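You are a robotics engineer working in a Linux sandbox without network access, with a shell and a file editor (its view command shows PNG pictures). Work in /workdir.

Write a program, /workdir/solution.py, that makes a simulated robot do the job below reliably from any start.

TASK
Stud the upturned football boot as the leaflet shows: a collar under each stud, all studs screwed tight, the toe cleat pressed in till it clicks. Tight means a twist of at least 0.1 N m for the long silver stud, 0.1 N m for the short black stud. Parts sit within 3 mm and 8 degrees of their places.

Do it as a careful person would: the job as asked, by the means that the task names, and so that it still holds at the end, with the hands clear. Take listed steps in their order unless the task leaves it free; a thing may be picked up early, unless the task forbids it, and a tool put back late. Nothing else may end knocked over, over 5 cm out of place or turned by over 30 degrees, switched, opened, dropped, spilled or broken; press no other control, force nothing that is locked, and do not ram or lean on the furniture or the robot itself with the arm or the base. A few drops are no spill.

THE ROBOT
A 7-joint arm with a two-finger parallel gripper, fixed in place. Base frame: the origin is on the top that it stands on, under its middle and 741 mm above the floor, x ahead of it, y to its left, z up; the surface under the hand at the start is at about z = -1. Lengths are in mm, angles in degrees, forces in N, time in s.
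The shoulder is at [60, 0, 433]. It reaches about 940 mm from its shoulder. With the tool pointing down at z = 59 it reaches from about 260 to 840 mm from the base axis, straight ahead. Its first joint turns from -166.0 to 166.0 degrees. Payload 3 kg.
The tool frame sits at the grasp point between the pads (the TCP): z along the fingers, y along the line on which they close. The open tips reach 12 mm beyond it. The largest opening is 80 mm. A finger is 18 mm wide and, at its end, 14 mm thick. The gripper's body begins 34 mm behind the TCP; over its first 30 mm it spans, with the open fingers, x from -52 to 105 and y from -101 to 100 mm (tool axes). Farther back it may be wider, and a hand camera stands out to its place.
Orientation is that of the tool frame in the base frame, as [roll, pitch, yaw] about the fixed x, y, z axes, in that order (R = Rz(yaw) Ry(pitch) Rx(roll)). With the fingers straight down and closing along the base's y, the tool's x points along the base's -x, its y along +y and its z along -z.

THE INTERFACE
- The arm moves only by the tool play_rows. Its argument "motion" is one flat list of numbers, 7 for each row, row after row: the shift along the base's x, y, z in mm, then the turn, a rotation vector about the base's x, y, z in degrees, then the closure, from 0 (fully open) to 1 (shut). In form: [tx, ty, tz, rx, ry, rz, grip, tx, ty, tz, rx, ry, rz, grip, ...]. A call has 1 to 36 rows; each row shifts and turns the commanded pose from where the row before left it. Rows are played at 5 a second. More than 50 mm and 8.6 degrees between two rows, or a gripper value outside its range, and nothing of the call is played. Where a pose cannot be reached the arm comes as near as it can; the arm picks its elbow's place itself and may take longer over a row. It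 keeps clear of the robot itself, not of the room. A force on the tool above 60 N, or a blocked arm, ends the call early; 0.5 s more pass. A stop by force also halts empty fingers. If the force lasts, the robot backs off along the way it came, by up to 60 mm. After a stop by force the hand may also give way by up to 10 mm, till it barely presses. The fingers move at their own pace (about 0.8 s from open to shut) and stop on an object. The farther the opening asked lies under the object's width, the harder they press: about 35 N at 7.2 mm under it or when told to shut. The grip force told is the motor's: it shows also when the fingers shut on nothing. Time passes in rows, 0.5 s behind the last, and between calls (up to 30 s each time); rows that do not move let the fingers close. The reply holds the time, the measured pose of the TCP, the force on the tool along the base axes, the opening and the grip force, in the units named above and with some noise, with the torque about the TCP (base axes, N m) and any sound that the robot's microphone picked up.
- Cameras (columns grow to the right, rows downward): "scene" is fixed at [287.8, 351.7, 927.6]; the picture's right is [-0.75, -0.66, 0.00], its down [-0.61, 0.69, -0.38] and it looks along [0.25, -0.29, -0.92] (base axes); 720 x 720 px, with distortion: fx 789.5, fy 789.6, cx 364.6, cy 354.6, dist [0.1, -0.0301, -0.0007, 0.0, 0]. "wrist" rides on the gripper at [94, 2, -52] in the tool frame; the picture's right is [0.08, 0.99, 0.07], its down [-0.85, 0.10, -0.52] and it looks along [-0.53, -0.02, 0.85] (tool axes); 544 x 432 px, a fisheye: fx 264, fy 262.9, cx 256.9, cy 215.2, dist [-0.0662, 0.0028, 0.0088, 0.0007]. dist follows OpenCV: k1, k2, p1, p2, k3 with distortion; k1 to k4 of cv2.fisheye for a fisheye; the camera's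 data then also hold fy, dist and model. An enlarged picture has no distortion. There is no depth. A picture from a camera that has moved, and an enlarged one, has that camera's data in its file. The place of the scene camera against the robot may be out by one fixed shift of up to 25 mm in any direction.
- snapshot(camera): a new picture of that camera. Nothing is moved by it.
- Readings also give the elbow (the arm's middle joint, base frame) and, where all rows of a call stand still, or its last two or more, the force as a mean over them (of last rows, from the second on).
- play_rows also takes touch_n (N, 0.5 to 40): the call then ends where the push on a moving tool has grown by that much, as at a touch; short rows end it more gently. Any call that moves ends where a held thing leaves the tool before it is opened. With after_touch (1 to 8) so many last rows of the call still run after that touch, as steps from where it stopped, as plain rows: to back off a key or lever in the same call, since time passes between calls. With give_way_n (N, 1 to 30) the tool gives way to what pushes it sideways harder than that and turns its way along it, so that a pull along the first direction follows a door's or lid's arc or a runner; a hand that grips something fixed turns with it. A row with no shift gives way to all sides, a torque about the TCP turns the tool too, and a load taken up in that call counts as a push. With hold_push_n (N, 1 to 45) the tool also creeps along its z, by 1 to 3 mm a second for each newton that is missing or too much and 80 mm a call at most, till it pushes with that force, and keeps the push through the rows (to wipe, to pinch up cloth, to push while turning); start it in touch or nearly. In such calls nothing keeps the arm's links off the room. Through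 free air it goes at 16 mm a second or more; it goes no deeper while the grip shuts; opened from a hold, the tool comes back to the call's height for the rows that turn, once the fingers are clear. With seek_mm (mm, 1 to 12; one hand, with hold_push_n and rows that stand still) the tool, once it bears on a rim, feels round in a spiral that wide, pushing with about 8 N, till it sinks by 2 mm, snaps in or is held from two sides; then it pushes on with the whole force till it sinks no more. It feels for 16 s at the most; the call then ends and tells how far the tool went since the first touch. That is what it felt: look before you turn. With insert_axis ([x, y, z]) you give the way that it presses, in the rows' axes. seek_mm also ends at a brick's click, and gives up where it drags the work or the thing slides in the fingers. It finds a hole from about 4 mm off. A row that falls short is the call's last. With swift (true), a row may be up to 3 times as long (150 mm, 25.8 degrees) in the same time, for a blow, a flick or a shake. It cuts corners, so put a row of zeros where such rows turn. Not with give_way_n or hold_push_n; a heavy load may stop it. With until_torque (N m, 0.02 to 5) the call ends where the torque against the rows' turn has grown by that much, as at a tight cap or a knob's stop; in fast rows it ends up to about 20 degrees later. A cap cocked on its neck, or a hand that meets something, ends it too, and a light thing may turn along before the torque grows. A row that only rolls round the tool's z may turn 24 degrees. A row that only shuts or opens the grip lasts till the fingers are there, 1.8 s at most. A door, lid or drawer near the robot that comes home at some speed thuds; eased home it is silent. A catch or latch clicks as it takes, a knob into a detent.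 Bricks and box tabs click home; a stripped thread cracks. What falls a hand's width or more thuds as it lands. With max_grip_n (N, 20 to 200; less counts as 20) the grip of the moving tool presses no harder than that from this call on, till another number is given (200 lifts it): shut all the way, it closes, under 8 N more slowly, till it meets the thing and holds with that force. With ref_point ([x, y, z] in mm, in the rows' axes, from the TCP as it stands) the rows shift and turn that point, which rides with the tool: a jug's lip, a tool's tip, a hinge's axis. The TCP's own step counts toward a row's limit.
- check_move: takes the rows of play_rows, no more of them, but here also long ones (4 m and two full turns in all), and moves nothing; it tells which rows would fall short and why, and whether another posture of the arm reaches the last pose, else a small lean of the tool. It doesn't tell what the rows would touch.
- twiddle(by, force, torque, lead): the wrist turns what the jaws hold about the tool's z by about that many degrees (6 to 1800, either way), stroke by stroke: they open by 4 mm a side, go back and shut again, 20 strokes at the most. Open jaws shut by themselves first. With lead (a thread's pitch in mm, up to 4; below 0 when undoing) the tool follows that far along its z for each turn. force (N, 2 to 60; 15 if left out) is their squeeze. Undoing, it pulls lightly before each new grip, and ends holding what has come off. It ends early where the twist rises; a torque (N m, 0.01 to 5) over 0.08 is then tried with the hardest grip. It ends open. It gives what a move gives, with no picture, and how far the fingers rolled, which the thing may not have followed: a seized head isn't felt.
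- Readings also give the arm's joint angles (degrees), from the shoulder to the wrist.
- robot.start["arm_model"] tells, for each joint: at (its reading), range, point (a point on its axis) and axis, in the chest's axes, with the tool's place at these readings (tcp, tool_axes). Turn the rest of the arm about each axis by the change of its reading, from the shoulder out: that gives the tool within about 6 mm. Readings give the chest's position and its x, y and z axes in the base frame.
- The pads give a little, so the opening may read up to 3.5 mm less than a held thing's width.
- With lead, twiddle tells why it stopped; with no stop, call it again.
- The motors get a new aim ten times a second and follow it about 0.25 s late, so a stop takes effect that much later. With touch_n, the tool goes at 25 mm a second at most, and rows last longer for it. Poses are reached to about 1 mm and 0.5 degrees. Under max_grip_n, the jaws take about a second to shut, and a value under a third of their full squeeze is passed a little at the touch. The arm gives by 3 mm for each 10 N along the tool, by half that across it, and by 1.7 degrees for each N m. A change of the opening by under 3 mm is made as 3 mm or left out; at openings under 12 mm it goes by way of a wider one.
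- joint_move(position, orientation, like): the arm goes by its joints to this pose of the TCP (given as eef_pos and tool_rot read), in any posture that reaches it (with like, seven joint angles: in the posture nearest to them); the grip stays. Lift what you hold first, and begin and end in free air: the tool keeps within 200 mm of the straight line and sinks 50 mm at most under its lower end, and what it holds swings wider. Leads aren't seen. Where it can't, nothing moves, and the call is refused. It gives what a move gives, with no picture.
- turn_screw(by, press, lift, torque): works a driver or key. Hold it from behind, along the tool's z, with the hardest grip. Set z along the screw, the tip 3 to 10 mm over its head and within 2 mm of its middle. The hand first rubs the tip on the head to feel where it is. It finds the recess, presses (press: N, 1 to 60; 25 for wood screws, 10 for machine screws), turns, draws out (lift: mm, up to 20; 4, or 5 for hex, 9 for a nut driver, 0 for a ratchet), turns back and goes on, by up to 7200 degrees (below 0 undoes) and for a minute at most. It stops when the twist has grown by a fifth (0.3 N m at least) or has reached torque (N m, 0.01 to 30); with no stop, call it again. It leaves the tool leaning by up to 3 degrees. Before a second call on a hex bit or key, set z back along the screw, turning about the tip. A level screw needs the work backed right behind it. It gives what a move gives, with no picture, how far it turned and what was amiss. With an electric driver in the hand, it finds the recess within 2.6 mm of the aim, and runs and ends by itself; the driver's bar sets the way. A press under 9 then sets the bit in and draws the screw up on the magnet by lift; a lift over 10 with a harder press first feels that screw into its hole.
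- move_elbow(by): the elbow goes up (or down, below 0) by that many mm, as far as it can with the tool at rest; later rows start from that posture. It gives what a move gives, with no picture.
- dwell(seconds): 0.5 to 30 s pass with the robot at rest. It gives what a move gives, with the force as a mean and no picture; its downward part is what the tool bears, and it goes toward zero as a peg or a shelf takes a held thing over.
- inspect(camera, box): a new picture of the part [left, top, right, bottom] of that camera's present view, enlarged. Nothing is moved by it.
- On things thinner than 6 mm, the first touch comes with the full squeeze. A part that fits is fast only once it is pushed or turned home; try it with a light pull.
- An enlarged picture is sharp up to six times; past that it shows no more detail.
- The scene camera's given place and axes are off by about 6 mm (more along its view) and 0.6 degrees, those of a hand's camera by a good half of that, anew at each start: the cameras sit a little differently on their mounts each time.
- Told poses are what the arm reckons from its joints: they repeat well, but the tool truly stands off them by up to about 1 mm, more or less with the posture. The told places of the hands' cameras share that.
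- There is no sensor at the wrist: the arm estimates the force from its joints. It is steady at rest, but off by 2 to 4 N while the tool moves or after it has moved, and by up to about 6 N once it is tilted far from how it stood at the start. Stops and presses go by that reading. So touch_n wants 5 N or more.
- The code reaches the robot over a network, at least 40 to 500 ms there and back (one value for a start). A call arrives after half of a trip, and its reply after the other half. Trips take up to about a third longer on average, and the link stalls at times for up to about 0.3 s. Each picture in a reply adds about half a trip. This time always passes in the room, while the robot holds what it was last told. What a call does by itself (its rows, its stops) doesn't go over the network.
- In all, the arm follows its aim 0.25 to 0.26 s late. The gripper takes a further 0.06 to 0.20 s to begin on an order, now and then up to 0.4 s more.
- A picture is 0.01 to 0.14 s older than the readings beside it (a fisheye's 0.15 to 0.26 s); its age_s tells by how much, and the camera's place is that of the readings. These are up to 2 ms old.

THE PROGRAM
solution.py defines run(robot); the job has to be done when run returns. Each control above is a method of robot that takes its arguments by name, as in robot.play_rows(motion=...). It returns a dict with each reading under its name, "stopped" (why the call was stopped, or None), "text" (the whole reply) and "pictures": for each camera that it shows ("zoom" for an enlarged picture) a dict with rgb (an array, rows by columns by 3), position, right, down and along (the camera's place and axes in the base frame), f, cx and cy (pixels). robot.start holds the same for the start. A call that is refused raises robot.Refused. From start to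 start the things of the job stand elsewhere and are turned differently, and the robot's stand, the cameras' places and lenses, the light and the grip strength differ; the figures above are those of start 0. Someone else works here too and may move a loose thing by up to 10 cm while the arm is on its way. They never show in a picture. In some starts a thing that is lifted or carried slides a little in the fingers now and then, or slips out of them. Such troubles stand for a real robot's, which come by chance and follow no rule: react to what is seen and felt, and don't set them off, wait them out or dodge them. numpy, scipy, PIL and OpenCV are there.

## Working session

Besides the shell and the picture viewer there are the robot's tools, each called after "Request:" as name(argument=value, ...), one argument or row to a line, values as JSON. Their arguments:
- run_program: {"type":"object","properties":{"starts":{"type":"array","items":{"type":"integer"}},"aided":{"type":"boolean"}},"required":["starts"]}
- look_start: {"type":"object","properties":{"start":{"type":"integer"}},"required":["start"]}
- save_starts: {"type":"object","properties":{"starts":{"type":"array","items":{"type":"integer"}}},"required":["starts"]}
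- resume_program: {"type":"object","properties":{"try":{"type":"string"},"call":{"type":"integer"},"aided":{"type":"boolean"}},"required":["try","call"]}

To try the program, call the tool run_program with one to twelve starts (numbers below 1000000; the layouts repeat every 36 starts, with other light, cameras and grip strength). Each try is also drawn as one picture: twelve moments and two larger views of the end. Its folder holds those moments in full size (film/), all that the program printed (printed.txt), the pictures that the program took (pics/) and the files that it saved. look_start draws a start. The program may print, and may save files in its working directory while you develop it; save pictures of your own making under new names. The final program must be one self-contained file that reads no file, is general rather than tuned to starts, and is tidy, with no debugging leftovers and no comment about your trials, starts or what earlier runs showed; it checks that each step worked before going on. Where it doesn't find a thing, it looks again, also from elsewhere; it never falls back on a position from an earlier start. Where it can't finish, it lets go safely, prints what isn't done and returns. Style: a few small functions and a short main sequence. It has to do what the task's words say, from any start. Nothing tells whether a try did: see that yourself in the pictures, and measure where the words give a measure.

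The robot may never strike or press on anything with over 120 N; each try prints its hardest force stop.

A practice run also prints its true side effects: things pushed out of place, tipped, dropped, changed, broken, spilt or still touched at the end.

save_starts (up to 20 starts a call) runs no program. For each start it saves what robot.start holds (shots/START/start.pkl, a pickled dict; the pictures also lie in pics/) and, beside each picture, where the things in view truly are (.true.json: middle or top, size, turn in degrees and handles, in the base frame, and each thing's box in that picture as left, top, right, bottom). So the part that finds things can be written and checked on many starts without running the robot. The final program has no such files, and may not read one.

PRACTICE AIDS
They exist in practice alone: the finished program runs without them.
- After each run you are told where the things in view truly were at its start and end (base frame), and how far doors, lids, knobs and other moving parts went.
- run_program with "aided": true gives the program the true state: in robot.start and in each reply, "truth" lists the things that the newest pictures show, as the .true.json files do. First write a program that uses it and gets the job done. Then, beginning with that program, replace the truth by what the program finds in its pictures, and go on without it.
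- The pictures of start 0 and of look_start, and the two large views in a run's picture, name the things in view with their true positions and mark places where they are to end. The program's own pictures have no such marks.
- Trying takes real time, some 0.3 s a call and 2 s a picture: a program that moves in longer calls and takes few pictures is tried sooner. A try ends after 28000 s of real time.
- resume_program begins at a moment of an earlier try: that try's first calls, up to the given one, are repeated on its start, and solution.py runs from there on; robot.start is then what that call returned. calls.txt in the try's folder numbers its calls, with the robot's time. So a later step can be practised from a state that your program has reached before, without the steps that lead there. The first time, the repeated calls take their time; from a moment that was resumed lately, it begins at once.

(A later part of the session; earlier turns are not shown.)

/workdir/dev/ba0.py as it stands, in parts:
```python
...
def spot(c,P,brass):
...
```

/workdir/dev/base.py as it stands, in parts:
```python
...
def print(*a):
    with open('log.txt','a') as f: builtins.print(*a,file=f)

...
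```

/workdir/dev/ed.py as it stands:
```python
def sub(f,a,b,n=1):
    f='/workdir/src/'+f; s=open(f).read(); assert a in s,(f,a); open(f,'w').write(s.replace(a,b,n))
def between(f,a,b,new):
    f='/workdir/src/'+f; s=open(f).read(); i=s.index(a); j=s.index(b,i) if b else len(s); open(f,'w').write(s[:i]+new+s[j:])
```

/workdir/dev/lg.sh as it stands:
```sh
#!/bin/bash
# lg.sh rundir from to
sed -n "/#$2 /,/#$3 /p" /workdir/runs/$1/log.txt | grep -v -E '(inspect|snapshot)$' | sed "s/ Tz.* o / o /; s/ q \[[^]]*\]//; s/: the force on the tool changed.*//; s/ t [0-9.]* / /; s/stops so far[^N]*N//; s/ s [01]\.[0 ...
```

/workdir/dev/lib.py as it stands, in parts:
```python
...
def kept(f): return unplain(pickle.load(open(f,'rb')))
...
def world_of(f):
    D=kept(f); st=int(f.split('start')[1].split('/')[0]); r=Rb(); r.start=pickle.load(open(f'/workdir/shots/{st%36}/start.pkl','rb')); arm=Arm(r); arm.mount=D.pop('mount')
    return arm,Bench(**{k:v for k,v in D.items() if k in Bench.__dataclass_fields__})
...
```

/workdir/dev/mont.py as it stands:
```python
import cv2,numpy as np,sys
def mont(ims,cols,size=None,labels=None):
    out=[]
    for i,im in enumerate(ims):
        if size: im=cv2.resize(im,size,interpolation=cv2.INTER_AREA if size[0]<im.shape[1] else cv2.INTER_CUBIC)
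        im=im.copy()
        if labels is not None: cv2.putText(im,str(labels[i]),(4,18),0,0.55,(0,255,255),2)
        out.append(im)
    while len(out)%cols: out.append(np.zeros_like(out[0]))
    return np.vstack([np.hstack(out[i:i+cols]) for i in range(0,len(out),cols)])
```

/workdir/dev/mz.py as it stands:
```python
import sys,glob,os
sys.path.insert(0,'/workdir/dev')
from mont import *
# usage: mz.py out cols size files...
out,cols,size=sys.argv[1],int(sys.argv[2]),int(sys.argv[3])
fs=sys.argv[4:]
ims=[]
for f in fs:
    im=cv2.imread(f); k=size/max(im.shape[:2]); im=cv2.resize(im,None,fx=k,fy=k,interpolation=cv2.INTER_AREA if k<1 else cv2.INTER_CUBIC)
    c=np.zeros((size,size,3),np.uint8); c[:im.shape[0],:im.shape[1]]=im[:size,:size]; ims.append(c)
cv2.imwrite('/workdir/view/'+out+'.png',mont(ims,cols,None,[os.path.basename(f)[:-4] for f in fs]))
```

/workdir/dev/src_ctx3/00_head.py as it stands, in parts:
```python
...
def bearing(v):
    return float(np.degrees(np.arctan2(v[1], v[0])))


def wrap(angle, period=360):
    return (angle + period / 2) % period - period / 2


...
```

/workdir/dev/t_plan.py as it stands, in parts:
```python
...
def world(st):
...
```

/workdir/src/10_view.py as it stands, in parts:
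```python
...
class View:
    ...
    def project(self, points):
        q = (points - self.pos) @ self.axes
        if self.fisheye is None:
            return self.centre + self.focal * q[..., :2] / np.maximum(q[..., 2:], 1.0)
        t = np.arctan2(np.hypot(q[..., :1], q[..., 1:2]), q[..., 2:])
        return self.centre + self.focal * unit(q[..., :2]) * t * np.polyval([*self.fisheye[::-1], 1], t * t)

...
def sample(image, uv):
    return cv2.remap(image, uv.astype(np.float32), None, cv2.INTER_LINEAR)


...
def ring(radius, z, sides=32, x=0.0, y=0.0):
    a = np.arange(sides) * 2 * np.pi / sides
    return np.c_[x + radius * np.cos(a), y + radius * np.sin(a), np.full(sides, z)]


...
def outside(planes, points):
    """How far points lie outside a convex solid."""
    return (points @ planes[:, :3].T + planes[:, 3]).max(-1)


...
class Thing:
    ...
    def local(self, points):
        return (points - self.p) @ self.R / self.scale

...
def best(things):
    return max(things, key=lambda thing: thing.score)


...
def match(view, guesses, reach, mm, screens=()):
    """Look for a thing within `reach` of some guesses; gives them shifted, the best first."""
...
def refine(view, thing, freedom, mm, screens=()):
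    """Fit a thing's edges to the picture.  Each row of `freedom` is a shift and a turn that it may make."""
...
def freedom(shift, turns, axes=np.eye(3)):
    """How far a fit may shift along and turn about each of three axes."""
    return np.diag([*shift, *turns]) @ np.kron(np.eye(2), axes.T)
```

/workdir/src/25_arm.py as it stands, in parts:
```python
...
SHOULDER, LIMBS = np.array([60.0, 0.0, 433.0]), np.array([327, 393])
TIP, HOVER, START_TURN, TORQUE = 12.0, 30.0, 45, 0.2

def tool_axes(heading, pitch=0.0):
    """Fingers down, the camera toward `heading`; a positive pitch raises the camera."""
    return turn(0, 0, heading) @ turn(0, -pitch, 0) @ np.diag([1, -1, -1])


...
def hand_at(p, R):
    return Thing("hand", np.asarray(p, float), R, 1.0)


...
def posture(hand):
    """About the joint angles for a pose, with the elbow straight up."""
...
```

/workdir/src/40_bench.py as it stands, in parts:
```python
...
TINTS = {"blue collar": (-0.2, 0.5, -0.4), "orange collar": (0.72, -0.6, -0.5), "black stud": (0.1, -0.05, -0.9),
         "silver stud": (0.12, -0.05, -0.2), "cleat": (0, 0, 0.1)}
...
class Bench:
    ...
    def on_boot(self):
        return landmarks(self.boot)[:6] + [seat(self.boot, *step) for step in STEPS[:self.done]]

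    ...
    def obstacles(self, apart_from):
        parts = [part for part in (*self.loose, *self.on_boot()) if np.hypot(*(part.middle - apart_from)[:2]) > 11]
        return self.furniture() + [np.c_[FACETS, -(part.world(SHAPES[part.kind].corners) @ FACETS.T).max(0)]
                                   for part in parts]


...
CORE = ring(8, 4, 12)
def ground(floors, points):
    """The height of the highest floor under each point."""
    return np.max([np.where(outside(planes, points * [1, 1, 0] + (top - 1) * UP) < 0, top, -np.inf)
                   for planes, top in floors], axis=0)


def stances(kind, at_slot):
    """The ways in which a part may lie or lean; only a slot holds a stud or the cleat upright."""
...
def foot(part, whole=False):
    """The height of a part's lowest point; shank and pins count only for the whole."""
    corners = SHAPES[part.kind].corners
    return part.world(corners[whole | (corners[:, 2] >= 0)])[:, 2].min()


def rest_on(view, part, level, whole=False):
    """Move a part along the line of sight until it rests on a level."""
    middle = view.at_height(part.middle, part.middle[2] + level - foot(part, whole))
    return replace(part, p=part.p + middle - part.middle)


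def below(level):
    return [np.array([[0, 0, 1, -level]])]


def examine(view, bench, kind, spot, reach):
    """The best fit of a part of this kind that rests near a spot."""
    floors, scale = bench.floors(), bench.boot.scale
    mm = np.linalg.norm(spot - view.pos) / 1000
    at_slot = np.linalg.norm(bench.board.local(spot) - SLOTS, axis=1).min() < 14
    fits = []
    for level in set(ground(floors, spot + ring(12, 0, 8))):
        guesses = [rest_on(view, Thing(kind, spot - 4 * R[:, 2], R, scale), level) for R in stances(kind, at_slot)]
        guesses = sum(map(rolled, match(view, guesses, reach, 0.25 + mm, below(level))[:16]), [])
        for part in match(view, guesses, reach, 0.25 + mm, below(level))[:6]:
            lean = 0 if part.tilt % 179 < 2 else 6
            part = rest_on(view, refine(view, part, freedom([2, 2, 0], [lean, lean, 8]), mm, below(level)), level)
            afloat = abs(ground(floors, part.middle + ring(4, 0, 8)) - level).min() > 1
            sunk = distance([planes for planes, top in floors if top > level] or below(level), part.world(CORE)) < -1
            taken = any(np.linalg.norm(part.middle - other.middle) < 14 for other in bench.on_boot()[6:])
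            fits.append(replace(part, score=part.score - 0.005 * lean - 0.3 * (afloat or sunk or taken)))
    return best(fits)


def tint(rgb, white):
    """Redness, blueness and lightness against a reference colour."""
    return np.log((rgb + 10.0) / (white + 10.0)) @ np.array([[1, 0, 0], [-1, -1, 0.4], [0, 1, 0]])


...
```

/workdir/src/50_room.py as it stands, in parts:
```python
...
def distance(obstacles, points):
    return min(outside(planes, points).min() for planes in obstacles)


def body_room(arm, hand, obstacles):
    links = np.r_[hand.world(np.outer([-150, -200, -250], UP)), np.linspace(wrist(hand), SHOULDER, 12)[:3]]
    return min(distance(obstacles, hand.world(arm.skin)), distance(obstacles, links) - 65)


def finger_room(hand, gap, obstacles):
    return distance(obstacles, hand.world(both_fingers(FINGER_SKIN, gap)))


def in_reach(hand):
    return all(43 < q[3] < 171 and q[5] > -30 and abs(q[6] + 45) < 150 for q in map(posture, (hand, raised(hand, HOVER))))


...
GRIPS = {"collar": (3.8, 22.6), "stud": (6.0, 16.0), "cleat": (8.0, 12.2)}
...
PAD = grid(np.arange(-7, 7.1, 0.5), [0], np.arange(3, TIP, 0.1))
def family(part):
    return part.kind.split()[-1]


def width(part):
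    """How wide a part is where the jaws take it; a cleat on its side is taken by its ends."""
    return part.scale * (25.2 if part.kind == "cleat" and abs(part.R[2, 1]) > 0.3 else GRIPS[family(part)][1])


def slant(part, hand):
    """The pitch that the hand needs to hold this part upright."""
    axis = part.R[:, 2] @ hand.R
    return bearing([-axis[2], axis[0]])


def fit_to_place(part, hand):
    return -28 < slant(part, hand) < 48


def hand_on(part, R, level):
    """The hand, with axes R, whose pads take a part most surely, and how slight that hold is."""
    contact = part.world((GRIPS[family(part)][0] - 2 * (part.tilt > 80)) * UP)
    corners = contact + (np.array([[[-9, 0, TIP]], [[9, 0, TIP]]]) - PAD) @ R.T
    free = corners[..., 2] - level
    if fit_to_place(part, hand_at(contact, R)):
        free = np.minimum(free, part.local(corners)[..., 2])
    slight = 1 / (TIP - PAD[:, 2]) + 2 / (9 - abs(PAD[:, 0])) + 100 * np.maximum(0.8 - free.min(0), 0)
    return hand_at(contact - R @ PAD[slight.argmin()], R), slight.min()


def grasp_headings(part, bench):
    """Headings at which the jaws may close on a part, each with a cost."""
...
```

Request:
resume_program(
  try="020_start9",
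  call=166,
)

```text
start 9: the program ran to its end; ended at 486 s after 21 calls; force stops 0; side effects: stud tip is still touched; picture: runs/024_start9/film.png
truly, at the start (base frame, mm): blue stud collar middle [285.0, 357.0, 8.0], turned -160.0 degrees; blue stud collar middle [417.0, 420.0, -4.0], turned -87.0 degrees; orange stud collar middle [320.0, 384.0, 8.0], turned 124.0 degrees; orange stud collar middle [308.0, 292.0, 8.0], turned -69.0 degrees; orange stud collar middle [122.0, 244.0, -4.0], turned 44.0 degrees; orange stud collar middle [590.0, 359.0, 8.0], turned 135.0 degrees; long silver stud middle [740.0, 262.0, 21.0], turned -48.0 degrees; long silver stud middle [696.0, 220.0, 21.0], turned -1.0 degrees; short black stud middle [697.0, 263.0, 19.0], turned -1.0 degrees; short black stud middle [698.0, 307.0, 19.0], turned 48.0 degrees; short black stud middle [739.0, 219.0, 19.0], turned -69.0 degrees; short black stud middle [741.0, 306.0, 19.0], turned 15.0 degrees; white toe cleat middle [324.0, 191.0, 18.0], turned -1.0 degrees; football boot stand middle [523.0, 267.0, 59.0], turned -1.0 degrees; blue work t-shirt middle [43.0, 399.0, 36.0], its own corners (two of the hem, then the upper outer ends) [[49.0, 305.0, -4.0], [24.0, 410.0, -6.0], [170.0, 316.0, 5.0], [-18.0, 331.0, -6.0]], the middle of its top edge [77.0, 508.0, -3.0], 12% lying open; studding leaflet middle [513.0, 545.0, 125.0], turned -2.0 degrees
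truly, at the end (base frame, mm): blue stud collar middle [438.0, 286.0, 113.0], turned -166.0 degrees; blue stud collar middle [437.0, 248.0, 113.0], turned -93.0 degrees; orange stud collar middle [320.0, 384.0, 8.0], turned 124.0 degrees; orange stud collar middle [308.0, 292.0, 8.0], turned -69.0 degrees; orange stud collar middle [122.0, 244.0, -4.0], turned 44.0 degrees; orange stud collar middle [590.0, 359.0, 8.0], turned 135.0 degrees; long silver stud middle [437.0, 243.0, 127.0], turned -54.0 degrees; long silver stud middle [438.0, 286.0, 121.0], turned -80.0 degrees; short black stud middle [697.0, 263.0, 19.0], turned -1.0 degrees; short black stud middle [698.0, 306.0, 19.0], turned 48.0 degrees; short black stud middle [739.0, 219.0, 19.0], turned -69.0 degrees; short black stud middle [741.0, 306.0, 19.0], turned 15.0 degrees; white toe cleat middle [324.0, 191.0, 18.0], turned -1.0 degrees; football boot stand middle [523.0, 266.0, 59.0], turned -1.0 degrees; studding board middle [523.0, 267.0, 5.0], turned -1.0 degrees; studding leaflet middle [513.0, 545.0, 125.0], turned -2.0 degrees
pull [437.2, 247.1, 135.4] [-179.8, 1.1, 163.5] [0.4, -0.8, 0.0] 14.6 False
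move [437.3, 246.8, 136.2] [-179.8, 1.1, 163.5] [0.6, -0.8, 0.1] 14.6 False
touch [437.8, 247.1, 133.9] [-179.8, 1.1, 163.5] [1.5, -0.8, 1.8] 14.6 True
turn [437.7, 246.6, 133.0] [-179.9, 1.1, 148.4] [0.2, -0.7, 4.7] 14.6 False
pull [437.6, 246.6, 134.9] [-179.9, 1.1, 148.6] [1.7, -0.1, 1.5] 14.6 False
move [436.7, 247.1, 134.7] [-179.9, 1.1, 148.6] [1.4, -1.7, 1.6] 14.6 False
touch [436.9, 247.3, 133.1] [-179.9, 1.1, 148.6] [1.2, -0.2, 1.2] 14.6 True
turn [437.2, 247.3, 133.1] [-179.9, 1.2, 133.3] [1.6, 1.1, 3.3] 14.6 False
pull [437.1, 247.0, 135.2] [-179.8, 1.2, 133.4] [0.3, -0.6, 0.1] 14.6 False
move [437.0, 245.8, 135.3] [-179.8, 1.2, 133.4] [-1.1, -0.2, -0.4] 14.6 False
touch [437.5, 246.0, 134.9] [-179.8, 1.2, 133.4] [-0.7, -0.5, 0.8] 14.6 True
turn [437.4, 246.7, 135.0] [180.0, 1.3, 118.6] [1.0, 0.0, 3.3] 14.6 False
pull [437.7, 246.2, 136.4] [-179.9, 1.2, 118.6] [0.1, 0.5, -0.2] 14.6 False
move [438.2, 246.7, 136.5] [-179.9, 1.3, 118.6] [0.4, -0.2, 1.0] 14.6 False
touch [438.4, 246.9, 134.9] [-179.9, 1.3, 118.6] [0.6, 0.6, 2.7] 14.6 True
turn [438.6, 246.5, 134.9] [179.8, 1.2, 103.6] [1.3, -1.6, 4.0] 14.6 False
pull [438.0, 246.5, 136.5] [179.9, 1.3, 103.8] [0.5, -1.0, 1.1] 14.6 False
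move [437.5, 248.0, 137.5] [-179.8, 1.0, 103.5] [1.3, -0.3, 2.3] 14.6 False
touch [437.3, 247.6, 133.1] [-179.8, 1.1, 103.5] [1.3, 0.1, 2.3] 14.6 True
turn [438.0, 247.5, 133.0] [-179.9, 1.0, 88.3] [2.9, -0.3, 4.4] 14.6 False
pull [437.7, 247.3, 134.4] [-179.8, 1.1, 88.4] [2.1, -1.5, 1.2] 14.6 False
```

```bash
cd /workdir && cat > solution.py <<'E'
def run(robot):
    def p(tag,rows,**k):
        r=robot.play_rows(motion=[float(x) for row in rows for x in (*row,1)],**k)
        print(tag,r['eef_pos'],r['tool_rot'],r['wrist_force'],r['opening'],bool(r['stopped']))
        return r
    def look():
        r=robot.inspect(camera="wrist",box=[200,280,330,410])
        for t in r["truth"]:
            if 'silver' in t['name'] and t['centre'][1]<260: print(t)
    look()
    for i in range(9):
        p('down',[[0,0,-1,0,0,0]]); look()
E
```

```text
(no output)
```

Request:
resume_program(
  try="020_start9",
  call=165,
  aided=true,
)

```text
start 9: the program ran to its end; ended at 463 s after 19 calls; force stops 0; side effects: stud tip is still touched; picture: runs/025_start9/film.png
truly, at the start (base frame, mm): blue stud collar middle [285.0, 357.0, 8.0], turned -160.0 degrees; blue stud collar middle [417.0, 420.0, -4.0], turned -87.0 degrees; orange stud collar middle [320.0, 384.0, 8.0], turned 124.0 degrees; orange stud collar middle [308.0, 292.0, 8.0], turned -69.0 degrees; orange stud collar middle [122.0, 244.0, -4.0], turned 44.0 degrees; orange stud collar middle [590.0, 359.0, 8.0], turned 135.0 degrees; long silver stud middle [740.0, 262.0, 21.0], turned -48.0 degrees; long silver stud middle [696.0, 220.0, 21.0], turned -1.0 degrees; short black stud middle [697.0, 263.0, 19.0], turned -1.0 degrees; short black stud middle [698.0, 307.0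, 19.0], turned 48.0 degrees; short black stud middle [739.0, 219.0, 19.0], turned -69.0 degrees; short black stud middle [741.0, 306.0, 19.0], turned 15.0 degrees; white toe cleat middle [324.0, 191.0, 18.0], turned -1.0 degrees; football boot stand middle [523.0, 267.0, 59.0], turned -1.0 degrees; blue work t-shirt middle [43.0, 399.0, 36.0], its own corners (two of the hem, then the upper outer ends) [[49.0, 305.0, -4.0], [24.0, 410.0, -6.0], [170.0, 316.0, 5.0], [-18.0, 331.0, -6.0]], the middle of its top edge [77.0, 508.0, -3.0], 12% lying open; studding leaflet middle [513.0, 545.0, 125.0], turned -2.0 degrees
truly, at the end (base frame, mm): blue stud collar middle [438.0, 286.0, 113.0], turned -166.0 degrees; blue stud collar middle [439.0, 248.0, 114.0], turned -88.0 degrees; orange stud collar middle [320.0, 384.0, 8.0], turned 124.0 degrees; orange stud collar middle [308.0, 292.0, 8.0], turned -69.0 degrees; orange stud collar middle [122.0, 244.0, -4.0], turned 44.0 degrees; orange stud collar middle [590.0, 359.0, 8.0], turned 135.0 degrees; long silver stud middle [442.0, 247.0, 126.0], turned 15.0 degrees; long silver stud middle [438.0, 286.0, 121.0], turned -80.0 degrees; short black stud middle [697.0, 263.0, 19.0], turned -1.0 degrees; short black stud middle [698.0, 306.0, 19.0], turned 48.0 degrees; short black stud middle [739.0, 219.0, 19.0], turned -69.0 degrees; short black stud middle [741.0, 306.0, 19.0], turned 15.0 degrees; white toe cleat middle [324.0, 191.0, 18.0], turned -1.0 degrees; football boot stand middle [523.0, 266.0, 59.0], turned -1.0 degrees; studding board middle [523.0, 267.0, 5.0], turned -1.0 degrees; studding leaflet middle [513.0, 545.0, 125.0], turned -2.0 degrees
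{'name': 'long silver stud', 'centre': [436.0, 248.0, 130.0], 'size': [16.0, 14.0, 22.0], 'yaw': -32.0, 'tilt': 2, 'foot_top_z': [119.0, 141.0]}
down [437.2, 246.6, 137.1] [179.9, 1.6, 163.4] [0.0, -0.8, 2.8] 14.3 False
{'name': 'long silver stud', 'centre': [436.0, 248.0, 129.0], 'size': [16.0, 14.0, 22.0], 'yaw': -32.0, 'tilt': 2, 'foot_top_z': [118.0, 140.0]}
down [437.3, 246.5, 136.2] [179.9, 1.6, 163.4] [0.2, -0.9, 2.7] 14.3 False
{'name': 'long silver stud', 'centre': [436.0, 248.0, 128.0], 'size': [16.0, 14.0, 22.0], 'yaw': -32.0, 'tilt': 2, 'foot_top_z': [117.0, 139.0]}
down [437.3, 246.5, 135.1] [179.9, 1.6, 163.4] [1.2, -1.8, 3.0] 14.3 False
{'name': 'long silver stud', 'centre': [436.0, 248.0, 127.0], 'size': [16.0, 14.0, 22.0], 'yaw': -32.0, 'tilt': 2, 'foot_top_z': [116.0, 138.0]}
down [437.3, 246.7, 134.5] [179.9, 1.6, 163.4] [0.8, -1.9, 3.2] 14.8 False
{'name': 'long silver stud', 'centre': [442.0, 246.0, 127.0], 'size': [16.0, 14.0, 22.0], 'yaw': 15.0, 'tilt': 5, 'foot_top_z': [116.0, 139.0]}
down [437.4, 246.9, 134.2] [179.9, 1.6, 163.4] [0.3, -1.6, 4.9] 14.8 False
{'name': 'long silver stud', 'centre': [442.0, 247.0, 127.0], 'size': [16.0, 14.0, 22.0], 'yaw': 15.0, 'tilt': 5, 'foot_top_z': [115.0, 138.0]}
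down [437.1, 246.9, 133.3] [179.9, 1.5, 163.4] [0.4, -1.7, 3.7] 14.8 False
{'name': 'long silver stud', 'centre': [442.0, 246.0, 126.0], 'size': [16.0, 14.0, 22.0], 'yaw': 15.0, 'tilt': 5, 'foot_top_z': [114.0, 138.0]}
down [437.4, 247.1, 133.3] [-179.9, 1.2, 163.4] [-0.8, -1.7, 7.9] 14.8 False
{'name': 'long silver stud', 'centre': [442.0, 247.0, 126.0], 'size': [16.0, 14.0, 22.0], 'yaw': 15.0, 'tilt': 5, 'foot_top_z': [114.0, 138.0]}
down [437.5, 247.2, 133.2] [-179.9, 1.3, 163.4] [-1.6, -1.9, 10.8] 14.8 False
{'name': 'long silver stud', 'centre': [442.0, 247.0, 126.0], 'size': [16.0, 14.0, 22.0], 'yaw': 15.0, 'tilt': 5, 'foot_top_z': [114.0, 138.0]}
down [437.7, 246.9, 133.1] [-179.9, 1.3, 163.4] [-2.0, -2.6, 13.1] 14.8 False
{'name': 'long silver stud', 'centre': [442.0, 247.0, 126.0], 'size': [16.0, 14.0, 22.0], 'yaw': 15.0, 'tilt': 6, 'foot_top_z': [114.0, 138.0]}
```

```bash
cd /workdir && ls runs/025_start9/pics | head -30; python3 dev/mz.py a 3 400 $(ls runs/025_start9/pics/*zoom*.png | sed -n '4,6p')
```

```text
197_zoom.json
197_zoom.png
199_zoom.json
199_zoom.png
201_zoom.json
201_zoom.png
203_zoom.json
203_zoom.png
205_zoom.json
205_zoom.png
207_zoom.json
207_zoom.png
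209_zoom.json
209_zoom.png
211_zoom.json
211_zoom.png
213_zoom.json
213_zoom.png
215_zoom.json
215_zoom.png
```

View /workdir/view/a.png

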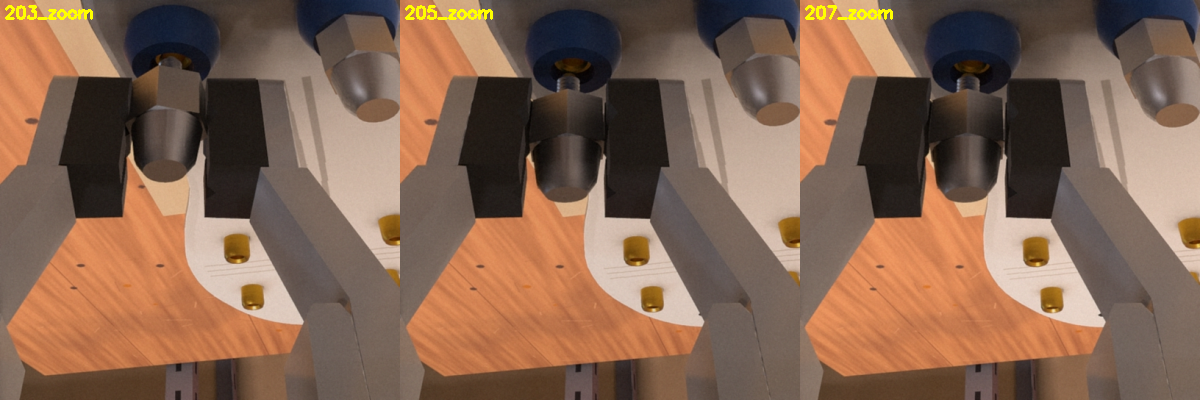

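```bash
cd /workdir && dev/lg.sh 020_start33 205 240 200 | grep -v "^  #"; echo ....; dev/lg.sh 020_start33 300 400 230 | grep -v "^  #[0-9]* pl"
```

```text
offer orange collar 0 before [ 0.31 -0.14  7.11] after [-0.19 -0.39  0.01] sunk 6.20
height_over <orange collar [553.81 326.74 127.1 ] yaw 95.4 tilt 0.0 sc 0.97> [-0.    0.    0.47]
===== orange collar [76, 26.70, 0] 0
plan <orange collar [614.47 426.43   7.14] yaw 2.0 tilt 0.0 sc 0.96> heading -60.00 pitch 10.00 slant 10.00 room 6.70
seen <orange collar [596.66 440.54  20.  ] yaw 30.9 tilt 128.3 sc 0.33> [  73.88  130.22 -102.47]
TROUBLE the orange collar is not where it was
===== orange collar [76, 26.70, 0] 1
relocate <boot [525.96 293.02 127.1 ] yaw 3.5 tilt 0.0 sc 0.71> [-1.64 -0.55  0.  ]
  fine <boot [526.05 293.14 127.1 ] yaw 3.5 tilt 0.0 sc 0.67>
stray <orange collar [552.73 325.26 127.1 ] yaw 0.2 tilt 0.0 sc 0.54>
plan <orange collar [552.73 325.26 127.1 ] yaw 0.2 tilt 0.0 sc 0.54> heading -150.00 pitch 0.00 slant 0.00 room 27.97
seen <orange collar [553.77 326.8  127.1 ] yaw 0.2 tilt 0.0 sc 0.62> [27.76 29.78  4.  ]
placing -150.00 0.20 0.00
gauge <orange collar [495.08 282.98 127.32] yaw 1.7 tilt 1.1 sc 0.77> in hand [ 0.77  0.16 12.58] was [ 0.46  0.12 12.6 ] slant -0.65 0.20
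sight <insert [607.51 327.3  127.1 ] yaw 94.0 tilt 0.0 sc 0.79> [2.   0.52 0.  ] slid 0.15 0.79
....
seen <black stud [782.14 312.62  21.6 ] yaw 89.0 tilt 0.0 sc 0.86> [237.68   3.5  -94.5 ]
  #302 check_move every row is in reach
  #303 check_move every row is in reach
  #309 check_move every row is in reach
placing 165.00 -15.00 0.31
gauge <black stud [497.58 282.29 135.  ] yaw 103.2 tilt 14.6 sc 0.69> in hand [ 1.54  0.22 14.89] was [ 2.31  0.48 15.12] slant -14.84 -15.00
sight <blue collar [547.6  328.34 127.1 ] yaw 93.6 tilt 0.0 sc 0.12> [-6.41  2.4   0.  ] slid 0.83 0.64
TROUBLE the black stud and its place are not seen where they should be
===== black stud [26, 29.30, 0] 1
relocate <boot [526.27 293.15 127.1 ] yaw 3.4 tilt 0.0 sc 0.65> [-1.88 -0.03 -0.  ]
  fine <boot [526.31 293.2  127.1 ] yaw 3.5 tilt 0.0 sc 0.63>
  #322 check_move every row is in reach
placing -150.00 -14.84 0.31
gauge <black stud [494.2  282.31 135.02] yaw 148.1 tilt 17.0 sc 0.65> in hand [ 2.39  0.36 14.88] was [ 1.54  0.22 14.89] slant -16.94 -14.84
sight <blue collar [548.25 323.42 127.1 ] yaw 93.3 tilt 0.0 sc 0.22> [-4.11 -2.54 -0.  ] slid 0.24 0.69
TROUBLE the black stud and its place are not seen where they should be
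===== black stud [26, 29.30, 0] 2
relocate <boot [526.18 293.17 127.1 ] yaw 3.5 tilt 0.0 sc 0.62> [-0.12 -0.02  0.  ]
  fine <boot [526.17 293.22 127.1 ] yaw 3.5 tilt 0.0 sc 0.61>
  #335 check_move every row is in reach
  #336 check_move every row is in reach
  #337 check_move every row is in reach
set_down heading 105.00 pitch 45.00 slant -16.94
seen <black stud [492.54 282.42 136.66] yaw 16.4 tilt 92.6 sc 0.71> [-30.96 -12.02   8.74]
plan <black stud [492.54 282.42 136.66] yaw 16.4 tilt 92.6 sc 0.71> heading -75.64 pitch 0.00 slant 92.63 room 20.94
seen <black stud [494.34 281.34 136.42] yaw 15.0 tilt 91.0 sc 0.80> [-29.5  -13.17   8.63]
set_down heading -75.00 pitch 0.00 slant 90.91
seen <black stud [491.91 287.98 136.7 ] yaw 19.0 tilt 92.9 sc 0.70> [-31.06  -6.75   8.76]
  #364 check_move every row is in reach
  #365 check_move every row is in reach
plan <black stud [491.91 287.98 136.7 ] yaw 19.0 tilt 92.9 sc 0.70> heading -72.94 pitch -25.00 slant 67.92 room 17.72
seen <black stud [494.64 285.48 136.55] yaw 15.1 tilt 91.9 sc 0.76> [-28.95  -9.32   8.69]
  #369 check_move every row is in reach
  #375 check_move every row is in reach
set_down heading -75.00 pitch -30.00 slant 67.07
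seen <black stud [491.6  290.03 136.28] yaw 17.7 tilt 90.2 sc 0.64> [-31.42  -4.88   8.56]
  #385 check_move every row is in reach
  #386 check_move every row is in reach
plan <black stud [491.6  290.03 136.28] yaw 17.7 tilt 90.2 sc 0.64> heading -75.73 pitch 25.00 slant 115.15 room 11.11
seen <black stud [492.4  289.5  136.36] yaw 17.6 tilt 90.6 sc 0.66> [-30.69  -5.42   8.6 ]
  #390 check_move every row is in reach
  #396 check_move every row is in reach
set_down heading -75.00 pitch 30.00 slant 115.74
```

```bash
cd /workdir && dev/lg.sh 020_start17 505 545 200 | grep -v "check_move"; ls runs/020_start17/f05*.png runs/020_start33/f03*.png | xargs -n1 basename | tr '\n' ' '
```

```text
  #505 play5 {touch_n: 6} [337.5,-132.0,142.9] [-179.9,0.2,-160.4] F [-1.0,-2.4,0.6] o 25.10
  #506 play2 {max_grip_n: 20} [337.6,-132.2,142.9] [-179.9,0.2,-160.4] F [-1.5,-2.0,2.4] o 14.90
  #507 twid0 {by: 950, lead: 0.8, force: 30, torque: 0.2} [336.9,-132.9,141.5] [-179.8,-0.1,97.0] F [1.9,-1.1,0.4] o 23.80 fingers rolled: 862.0 strokes: 7 stopped: the twist at the wrist rose to the 
  #508 play5  [336.2,-133.1,171.7] [-179.9,-0.2,96.9] F [1.0,-1.1,1.6] o 23.80
collar shift [-0.41 -0.97  0.  ]
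height_over <black stud [ 337.14 -132.68  127.21] yaw -55.5 tilt 0.0 sc 0.84> [-0.04 -0.01 -0.4 ]
===== cleat [112.20, -4, 0] 0
plan <cleat [ 635.38 -133.57   17.88] yaw 88.8 tilt 0.0 sc 0.97> heading 88.99 pitch 45.00 slant 45.00 room 8.06
  #514 play29  [635.7,-130.8,194.5] [179.8,-45.0,-91.3] F [2.5,-3.1,1.3] o 20.80
  #515 play8 {touch_n: 9} [635.7,-130.0,63.3] [-180.0,-45.0,-91.0] F [2.3,-2.0,2.4] o 20.80
seen <cleat [ 634.79 -133.01   17.88] yaw 88.9 tilt 0.0 sc 0.95> [-214.13  -30.54  -94.5 ]
  #518 play1  [634.8,-129.5,55.4] [-180.0,-45.0,-91.1] F [1.1,-2.3,2.8] o 20.80
  #519 play6 {touch_n: 6} [634.9,-129.9,37.9] [-180.0,-45.0,-91.1] F [1.2,-2.9,3.2] o 20.80
  #520 play5 {touch_n: 6} [635.4,-130.0,33.6] [-180.0,-45.0,-91.1] F [1.7,-1.9,2.7] o 20.80
  #521 play2 {max_grip_n: 35} [635.4,-130.1,33.6] [-180.0,-45.0,-91.1] F [1.7,-1.9,3.0] o 11.60
  #522 play5  [634.8,-129.4,64.0] [-180.0,-45.0,-91.0] F [2.0,-3.6,2.0] o 11.60
placing -90.00 45.00 10.46
  #524 play36  [452.3,-156.8,195.0] [175.5,-42.0,97.4] F [-0.4,-0.4,-0.8] o 11.60
  #525 play1  [445.6,-157.6,195.1] [-179.8,-45.2,89.7] F [0.4,-1.9,0.8] o 11.60
  #526 play5  [445.6,-157.4,164.1] [-179.8,-45.2,89.8] F [-0.8,-0.7,0.3] o 11.60
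  #527 play6 {touch_n: 6} [445.8,-158.3,146.5] [-179.9,-45.2,89.7] F [-0.4,-0.7,0.6] o 11.60
  #528 play12 {touch_n: 6} [446.2,-157.7,143.5] [179.7,-44.8,89.6] F [0.0,-0.8,0.7] o 11.60 stopped in row 6
  #529 play2  [446.2,-157.7,143.5] [179.7,-44.8,89.6] F [0.0,-0.9,0.7] o 11.60
gauge <cleat [ 447.32 -154.05  127.19] yaw -90.7 tilt 0.6 sc 0.68> in hand [-8.9   1.02 14.16] was [-9.05  0.56 13.18] slant 44.23 45.00
  #531 play14  [298.3,-195.8,169.3] [-179.9,-44.9,89.4] F [-1.1,0.2,-1.0] o 11.60
sight <holes [ 299.95 -159.24  118.9 ] yaw -90.0 tilt 0.0 sc 0.98> [0.06 0.37 0.  ] slid 0.86 0.44
  #533 play2  [298.9,-162.6,166.8] [-179.8,-44.3,89.9] F [0.1,-0.3,-1.2] o 11.60
  #534 play3  [299.0,-162.7,147.6] [179.9,-44.0,89.6] F [-1.0,-0.9,-0.3] o 11.60
  #535 play1  [299.1,-162.5,145.9] [179.9,-44.0,89.6] F [-0.8,-0.8,-0.7] o 11.60
  #536 play13 {touch_n: 6} [299.7,-162.6,134.9] [-179.9,-44.3,89.8] F [-0.1,-3.7,-2.5] o 11.60 heard: snap stopped in row 13
offer cleat 0 before [ 0.17 -0.22 10.64] after [ 0.16 -0.75 -0.35] sunk 8.55
  #537 play4 {hold_push_n: 20, seek_mm: 3, insert_axis: [0, 0, -1]} [299.2,-158.3,134.4] [179.5,-44.2,86.6] F [7.0,3.8,7.9] o 11.70 the tool went since the first touch: [-0.4, 4.4, -0.1]
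pressed [ 0.6   4.35 -0.85]
  #538 play2 {max_grip_n: 20} [299.2,-158.3,134.3] [179.7,-44.3,86.5] F [-0.2,-1.8,0.0] o 20.70
  #539 play5  [296.4,-159.8,161.9] [179.7,-44.3,86.5] F [-0.6,-0.6,0.0] o 20.70
height_over <cleat [ 299.51 -154.86  118.9 ] yaw -91.0 tilt 0.0 sc 0.71> [ -0.15  -0.01 -23.13]
  #541 play10  [300.8,-159.2,163.3] [-179.9,0.0,86.1] F [0.4,-1.0,-0.4] o 0.00
  #542 play23 {touch_n: 6} [299.9,-159.3,142.2] [-179.8,0.0,86.1] F [-0.3,-0.7,1.5] o 0.00 stopped in row 23
  #543 play12 {hold_push_n: 25} [299.9,-159.4,142.1] [179.9,0.0,86.1] F [-0.8,1.0,24.7] o 0.00
  #544 play5  [300.5,-159.5,167.8] [-179.8,0.2,86.1] F [0.7,-1.4,0.1] o 20.00
f0509_done.png f0516_seen.png f0530_held.png f0532_site.png f0540_done.png f0545_done.png f0550_done.png f0555_done.png f0560_done.png f0571_seen.png f0589_seen.png f0592_seen.png f0301_seen.png f0315_held.png f0317_site.png f0328_held.png f0330_site.png f0346_seen.png f0349_seen.png f0363_seen.png f0368_seen.png f0384_seen.png f0389_seen.png 
```

```bash
cd /workdir && dev/lg.sh 020_start17 544 600 170 | grep -v "check_move" | grep -v "^  #[0-9]* pl"; cd runs; python3 ../dev/mz.py a 4 300 020_start17/f05{30_held,32_site,40_done,45_done,60_done,71_seen}.png 020_start33/f03{46,49}_seen.png
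```

```text
height_over <cleat [ 299.38 -153.83  118.9 ] yaw -91.5 tilt 0.0 sc 0.55> [-1.03  0.09 -5.78]
height_over <cleat [ 299.37 -155.22  118.9 ] yaw -90.9 tilt 0.0 sc 0.75> [-0.86  0.06 -4.06]
height_over <cleat [ 299.51 -155.04  118.9 ] yaw -91.2 tilt 0.0 sc 0.71> [-0.8   0.07 -4.15]
height_over <cleat [ 299.   -155.26  118.9 ] yaw -91.1 tilt 0.0 sc 0.78> [-1.26  0.1  -3.88]
TROUBLE the cleat does not click
===== cleat [112.20, -4, 0] 1
  #563 join0 {position: [414.99901996481685, -163.31600787533276, 250.03], like: [-24.704622648372784, -6.1393109579937715, 0.0, 157.8855828579285, 0.0, 28.20293180224417
relocate <boot [ 413.35 -161.42  118.9 ] yaw 179.1 tilt 0.0 sc 0.50> [ 1.62 -2.32 -0.  ]
  fine <boot [ 413.65 -161.5   118.9 ] yaw 179.0 tilt 0.0 sc 0.64>
stray <cleat [ 299.59 -158.91  129.02] yaw 92.0 tilt 55.5 sc 0.64>
plan <cleat [ 299.59 -158.91  129.02] yaw 92.0 tilt 55.5 sc 0.64> heading -90.96 pitch 15.00 slant 70.51 room 18.43
seen <cleat [ 299.12 -154.32  131.2 ] yaw -91.2 tilt 180.0 sc 0.43> [111.79  -4.99   8.  ]
set_down heading 75.00 pitch -30.00 slant -165.10
seen <cleat [ 446.33 -155.77  132.03] yaw 87.7 tilt 91.1 sc 0.35> [-30.7   -2.3   12.73]
plan <cleat [ 446.33 -155.77  132.03] yaw 87.7 tilt 91.1 sc 0.35> heading 74.70 pitch 0.00 slant 91.10 room 25.20
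seen <cleat [ 445.95 -155.12  132.21] yaw 61.2 tilt 92.1 sc 0.74> [-30.13  -2.99  12.83]
set_down heading -105.00 pitch 0.00 slant 91.88
```

View /workdir/view/a.png

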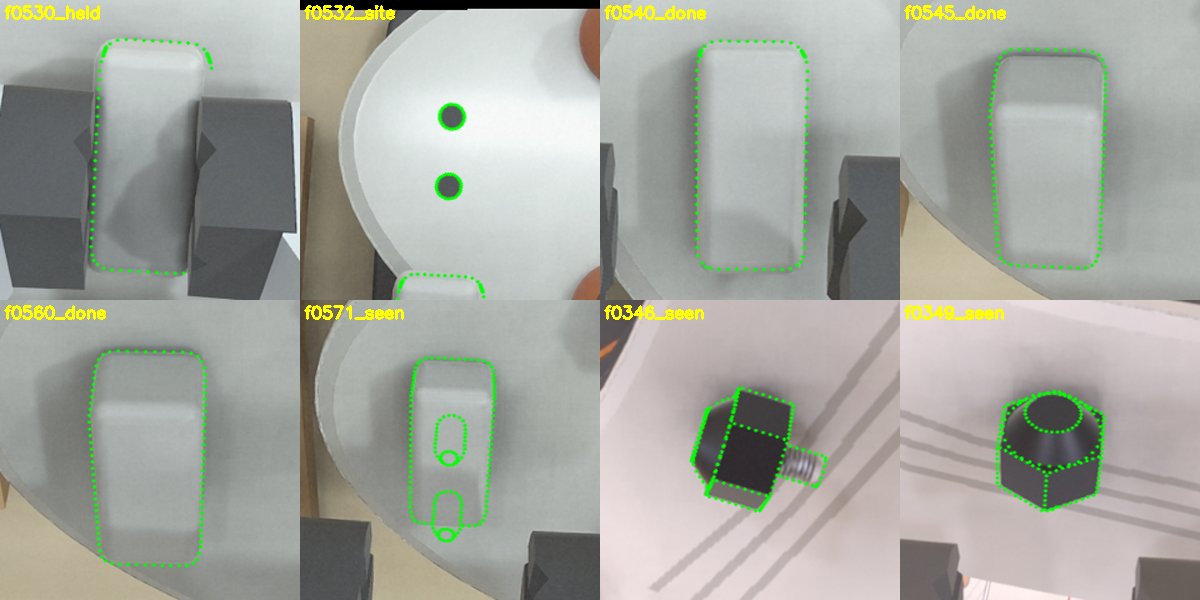

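```bash
cd /workdir && cat > dev/x6.py <<'E'
from lib import *
f=sorted(glob.glob('/workdir/runs/020_start33/state08*.pkl'))[0]
arm,bench=world_of(f)
D=kept('/workdir/runs/020_start33/f0349_seen.pkl'); p=D['things'][0]
ob=bench.obstacles(p.middle)
for (hd,c),pi in itertools.product(grasp_headings(p,bench)[1::3],PITCHES):
    h,sl=hand_on(p,tool_axes(hd,pi),foot(p))
    if fit_to_place(p,h):
        print(round(wrap(hd-bearing(bench.boot.R[:,0]))),pi,'slant',round(slant(p,h)),'slight %.2f'%sl,in_reach(h),posture(h).round(),'f %.1f b %.1f'%(finger_room(h,width(p)+PLAY,ob),body_room(arm,h,ob)),int(np.argmin([outside(o,h.world(arm.skin)).min() for o in ob])), h.local(p.p))
E
cd dev; OMP_NUM_THREADS=1 python3 x6.py
```

```text
-78 -65 slant 26 slight 46.64 True [ 31.  40.   0. 130.   0.  -8. -74.] f 0.6 b -0.1 28 [-2.38 -0.   15.75]
-78 -60 slant 31 slight 80.67 True [ 31.  38.   0. 131.   0.  -5. -74.] f 0.0 b 2.6 5 [-3.71  0.   15.47]
-78 -55 slant 36 slight 82.08 True [ 31.  36.   0. 133.   0.  -3. -74.] f 0.2 b 3.8 5 [-4.52  0.   15.37]
-78 -50 slant 41 slight 92.09 True [ 31.  34.   0. 133.   0.  -1. -74.] f -0.0 b 5.0 5 [-5.81 -0.   15.13]
-78 -45 slant 46 slight 66.30 True [ 31.  32.   0. 134.   0.   1. -74.] f 0.3 b 6.6 5 [-6.58  0.   14.88]
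102 65 slant -26 slight 46.64 False [ 31.  40.   0. 130.   0.  -8. 106.] f 0.6 b -0.1 28 [ 2.38  0.   15.75]
102 70 slant -21 slight 13.86 False [ 31.  42.   0. 129.   0. -10. 106.] f 0.7 b -0.5 28 [ 1.54  0.   15.8 ]
102 75 slant -16 slight 1.49 False [ 31.  45.   0. 127.   0. -12. 106.] f 0.8 b -1.4 28 [ 0.68  0.   15.32]
102 80 slant -11 slight 0.92 False [ 31.  47.   0. 125.   0. -14. 106.] f 1.1 b -5.8 5 [-0.18  0.   14.71]
102 85 slant -6 slight 0.68 False [ 31.  50.   0. 123.   0. -17. 106.] f 1.1 b -10.4 5 [-0.55 -0.   13.96]
102 90 slant -1 slight 0.56 False [ 32.  53.   0. 121.   0. -19. 106.] f 1.2 b -13.2 5 [-0.92 -0.   13.08]
```

```bash
cd /workdir && grep -h "^offer" runs/0{18,19,20}_*/log.txt | grep -v stud | awk '{print $3,$4,$NF}' | sed 's/before/c/' | sort | uniq -c | sort -k2,2 -k4n | awk '{printf "%s:%s:%s ",$2,$3,$4}'; echo; grep -h -o "heard: [a-z ,]*" runs/0{18,19,20}_*/log.txt | sort | uniq -c; grep -h "^height_over" runs/0{19,20}_*/log.txt | sed 's/.*<\([a-z]* [a-z]*\).* sc \([0-9.]*\)> \[\(.*\)\]/\1 \2 \3/' | awk '{k=$1; a[k]=a[k]" "$3"/"$6} END{for(k in a) print k,a[k]}'; grep -h "^sight" runs/020_*/log.txt | sed 's/.* sc \([0-9.]*\)>.*slid/\1/' | awk '{printf "%s/%s/%s ",$1,$2,$3}'
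```

```text
-0.80:c:-4.09 0:c:-3.92 0:c:6.53 0:c:8.55 0.80:c:-4.29 collar:0:0.63 collar:0:4.98 collar:0:5.04 collar:0:5.10 collar:0:5.12 collar:0:5.13 collar:0:5.18 collar:0:5.27 collar:0:5.29 collar:0.80:5.33 collar:0:5.36 collar:0:5.52 collar:0:5.56 collar:0:5.58 collar:0:5.60 collar:0:5.62 collar:0:5.64 collar:0:5.68 collar:0:5.71 collar:0:5.72 collar:0:5.74 collar:0:5.79 collar:0:5.80 collar:0:5.82 collar:0:5.85 collar:0:5.86 collar:0:5.88 collar:0:5.91 collar:0:5.95 collar:0:5.98 collar:0:6.03 collar:0:6.09 collar:0:6.15 collar:0:6.17 collar:0:6.20 collar:0:6.22 collar:0:6.23 collar:0:6.26 collar:0:6.28 collar:0:6.33 collar:0:6.34 collar:0:6.49 collar:0:6.50 
      1 heard: pop
      1 heard: snap
      1 heard: snap stopped in row 
orange  0.90/0.43 0.89/0.47 0.90/0.62 0.85/0.4 0.93/-0.4 0.92/0.59 0.93/0.76 0.94/-0.03 0.85/-0.52 0.89/0.15 0.92/-0.18 0.87/0.25 0.95/1.47 0.90/0.68 0.92/0.48 0.92/0.41 0.97/0.47 0.94/0.24 0.94/-0.09 0.95/-0.15
cleat  1.83/ 1.51/ -0.15/ -1.03/ -0.86/ -0.8/ -1.26/
black  0.89/1.76 0.65/-2.06 0.71/3.1 0.76/-1. 0.85/2.46 0.80/-1.28 0.69/8.8 0.84/2.29 0.81/1.81 0.52/4.05 0.87/-0.41 0.53/3.83 0.86/-0.33 0.55/4.54 0.86/-0.15 0.82/-0.47 0.86/0.19 0.85/0.18 0.82/-1.01 0.90/0.08 0.86/-0.43 0.87/0.08 0.84/-0.4
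silver  0.72/2.93 0.72/-0.48 0.72/3.33 0.68/0.06 0.57/4.87 0.68/-0.25 0.43/6.37 0.64/0.02 0.38/5.93 0.41/4.49 0.67/0.03 0.39/4.4 0.42/4.43 0.70/0.85 0.45/4.74 0.72/-0.75 0.70/-0.12 0.76/-0.34 0.74/-0.53 0.63/-0.37 0.67/-0.5 0.61/-0.49 0.74/-0.49 0.73/-0.22
blue  0.88/0.6 0.85/0.83 0.88/0.28 0.93/0.48 0.87/0.66 0.82/1.21 0.83/0.32 0.88/-0.08 0.86/0.82 0.87/0.1 0.89/0.26 0.91/0.73 0.83/0.46 0.85/1.05 0.84/0.62 0.85/1.24 0.86/-0.39 0.91/0.79 0.91/-0.23 0.95/0.19 0.91/0.29 0.93/0.61 0.90/0.56 0.89/1.08 0.91/0.22 0.93/0.78 0.86/0.55 0.90/0.69 0.89/0.46 0.91/0.09
0.72/0.06/0.71 0.79/0.48/0.77 0.88/0.16/0.50 0.89/0.38/0.65 0.77/0.21/0.78 0.74/0.26/0.75 0.74/0.21/0.73 0.89/0.20/0.75 0.93/0.07/0.82 0.90/0.24/0.66 0.90/0.32/0.44 0.90/0.80/0.41 0.98/0.37/0.74 0.97/0.40/0.81 0.74/0.20/0.89 0.94/0.47/0.71 0.86/0.39/0.66 0.95/0.64/0.87 0.79/0.29/0.83 0.82/0.24/0.84 0.76/0.27/0.82 0.93/0.31/0.79 0.92/0.14/0.67 0.90/0.14/0.76 0.97/0.37/0.84 0.98/0.86/0.44 0.74/0.36/0.72 0.77/0.26/0.79 0.02/0.28/0.74 0.18/0.10/0.66 0.79/0.24/0.80 0.74/0.35/0.68 0.83/0.18/0.58 0.82/0.25/0.76 0.81/0.23/0.71 0.89/0.16/0.64 0.93/0.18/0.60 0.96/0.47/0.84 0.79/0.15/0.79 0.80/0.37/0.71 0.83/0.31/0.73 0.12/0.83/0.64 0.22/0.24/0.69 0.15/3.32/0.63 0.12/0.31/0.51 0.73/0.18/0.72 0.79/0.19/0.73 0.74/0.35/0.78 0.81/0.34/0.74 0.86/0.44/0.54 0.84/0.35/0.70 
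```

```bash
cd /workdir && cat > dev/e9.py <<'E'
from ed import *
sub('25_arm.py','12.0, 30.0, 45, 0.2','12.0, 30.0, 15, 0.2')
# examine: colour and exclusion
between('40_bench.py','def examine(','def tint(','''def plausible(view, bench, part, level):
    """Whether a fit has the colour of its kind, rests on this level and is not a thing that belongs to the boot."""
    floors = bench.floors()
    rgb = np.median(sample(view.rgb, view.project(part.world(CORE * (1 if "collar" in part.kind else 0.6)))[None])[0], 0)
    return (np.linalg.norm(tint(rgb, bench.white) - TINTS[part.kind]) < 0.55
            and abs(ground(floors, part.middle + ring(4, 0, 8)) - level).min() < 1
            and distance([planes for planes, top in floors if top > level] or below(level), part.world(CORE)) > -1
            and all(np.linalg.norm(part.middle - other.middle) > 13
                    for other in bench.on_boot()[6 * ("collar" in part.kind):]))


def examine(view, bench, kind, spot, reach):
    """The best fit of a part of this kind that rests near a spot."""
    mm = np.linalg.norm(spot - view.pos) / 1000
    at_slot = np.linalg.norm(bench.board.local(spot) - SLOTS, axis=1).min() < 14
    fits = []
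    for level in set(ground(bench.floors(), spot + ring(12, 0, 8))):
        guesses = [rest_on(view, Thing(kind, spot - 4 * R[:, 2], R, bench.boot.scale), level)
                   for R in stances(kind, at_slot)]
        guesses = sum(map(rolled, match(view, guesses, reach, 0.25 + mm, below(level))[:16]), [])
        for part in match(view, guesses, reach, 0.25 + mm, below(level))[:6]:
            lean = 0 if part.tilt % 179 < 2 else 6
            part = rest_on(view, refine(view, part, freedom([2, 2, 0], [lean, lean, 8]), mm, below(level)), level)
            fits.append(replace(part, score=(part.score - 0.005 * lean) * (1 if plausible(view, bench, part, level) else 0.3)))
    return best(fits)


''')
sub('50_room.py','''    contact = part.world((GRIPS[family(part)][0] - 2 * (part.tilt > 80)) * UP)
    corners = contact + (np.array([[[-9, 0, TIP]], [[9, 0, TIP]]]) - PAD) @ R.T
    free = corners[..., 2] - level
    if fit_to_place(part, hand_at(contact, R)):
        free = np.minimum(free, part.local(corners)[..., 2])
''','''    final = fit_to_place(part, hand_at(part.p, R))
    contact = part.world((GRIPS[family(part)][0] - 2 * (not final)) * UP)
    corners = contact + (np.array([[[-9, 0, TIP]], [[9, 0, TIP]]]) - PAD) @ R.T
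    free = corners[..., 2] - level
    if final:
        free = np.minimum(free, part.local(corners)[..., 2] + 3 * (family(part) == "stud"))
''')
E
cd dev && python3 e9.py && OMP_NUM_THREADS=1 python3 x6.py; cat t_ex.py; cat t_why.py
```

```text
-78 -65 slant 26 slight 0.51 True [ 32.  40.   0. 130.   0.  -8. -74.] f 1.0 b -1.5 5 [-0.82  0.   13.38]
-78 -60 slant 31 slight 0.53 True [ 32.  38.   0. 131.   0.  -6. -74.] f 0.8 b 0.2 5 [-1.81  0.   13.71]
-78 -55 slant 36 slight 0.56 True [ 32.  36.   0. 133.   0.  -3. -74.] f 0.8 b 1.7 5 [-2.78  0.   14.  ]
-78 -50 slant 41 slight 0.58 True [ 32.  34.   0. 134.   0.  -1. -74.] f 0.8 b 4.3 5 [-3.72  0.   13.95]
-78 -45 slant 46 slight 0.58 True [ 32.  32.   0. 134.   0.   1. -74.] f 0.9 b 7.1 5 [-4.62  0.   13.66]
102 65 slant -26 slight 0.51 False [ 32.  40.   0. 130.   0.  -8. 106.] f 1.0 b -0.0 28 [ 0.82 -0.   13.38]
102 70 slant -21 slight 0.48 False [ 32.  42.   0. 129.   0. -10. 106.] f 0.9 b -2.7 28 [ 0.3 -0.  12.9]
102 75 slant -16 slight 0.46 False [ 32.  45.   0. 127.   0. -13. 106.] f 0.9 b -3.7 28 [-0.23 -0.   12.28]
102 80 slant -11 slight 0.43 False [ 32.  47.   0. 125.   0. -15. 106.] f 1.1 b -5.8 5 [-0.77 -0.   11.51]
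102 85 slant -6 slight 0.40 False [ 32.  50.   0. 123.   0. -17. 106.] f 1.1 b -10.6 5 [-0.83 -0.   10.69]
102 90 slant -1 slight 0.37 False [ 32.  53.   0. 121.   0. -20. 106.] f 1.2 b -15.1 5 [-0.89 -0.    9.83]
from lib import *
import time
ims=[]
for f in sys.argv[1:]:
    D=kept(f); d=os.path.dirname(f); n=int(os.path.basename(f)[1:5])
    bs=[b for b in glob.glob(d+'/bench*.pkl')+glob.glob(d+'/state*.pkl') if int(__import__('re').findall(r'\d+',b)[-1])<=n]
    arm,bench=world_of(max(bs,key=lambda b:int(__import__('re').findall(r'\d+',b)[-1]))); t=D['things'][0]; v=D['view']
    mid=t.middle if t.score>.25 or t.p[2]<100 else bench.boot.world([-30,-8,6]); t0=time.time()
    p=examine(v,bench,t.kind,mid,14); note(f[-30:],p,time.time()-t0); ims.append(draw(v,[p],20,240))
cv2.imwrite('/workdir/view/a.png',mont(ims,6,None,['']*len(ims)))
from lib import *
for f in sys.argv[1:]:
    arm,bench=world_of(f); print(f,'leaflet',bench.boot.local(bench.leaflet.p)*bench.boot.scale)
    for p in bench.loose:
        if plan_grasp(arm,bench,p) is None: print(p.kind,(bench.boot.local(p.p)*p.scale).round(),'tilt',round(p.tilt),to_polar(p)[1].round(),str(why(arm,bench,p)).replace('np.float64',''))
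```

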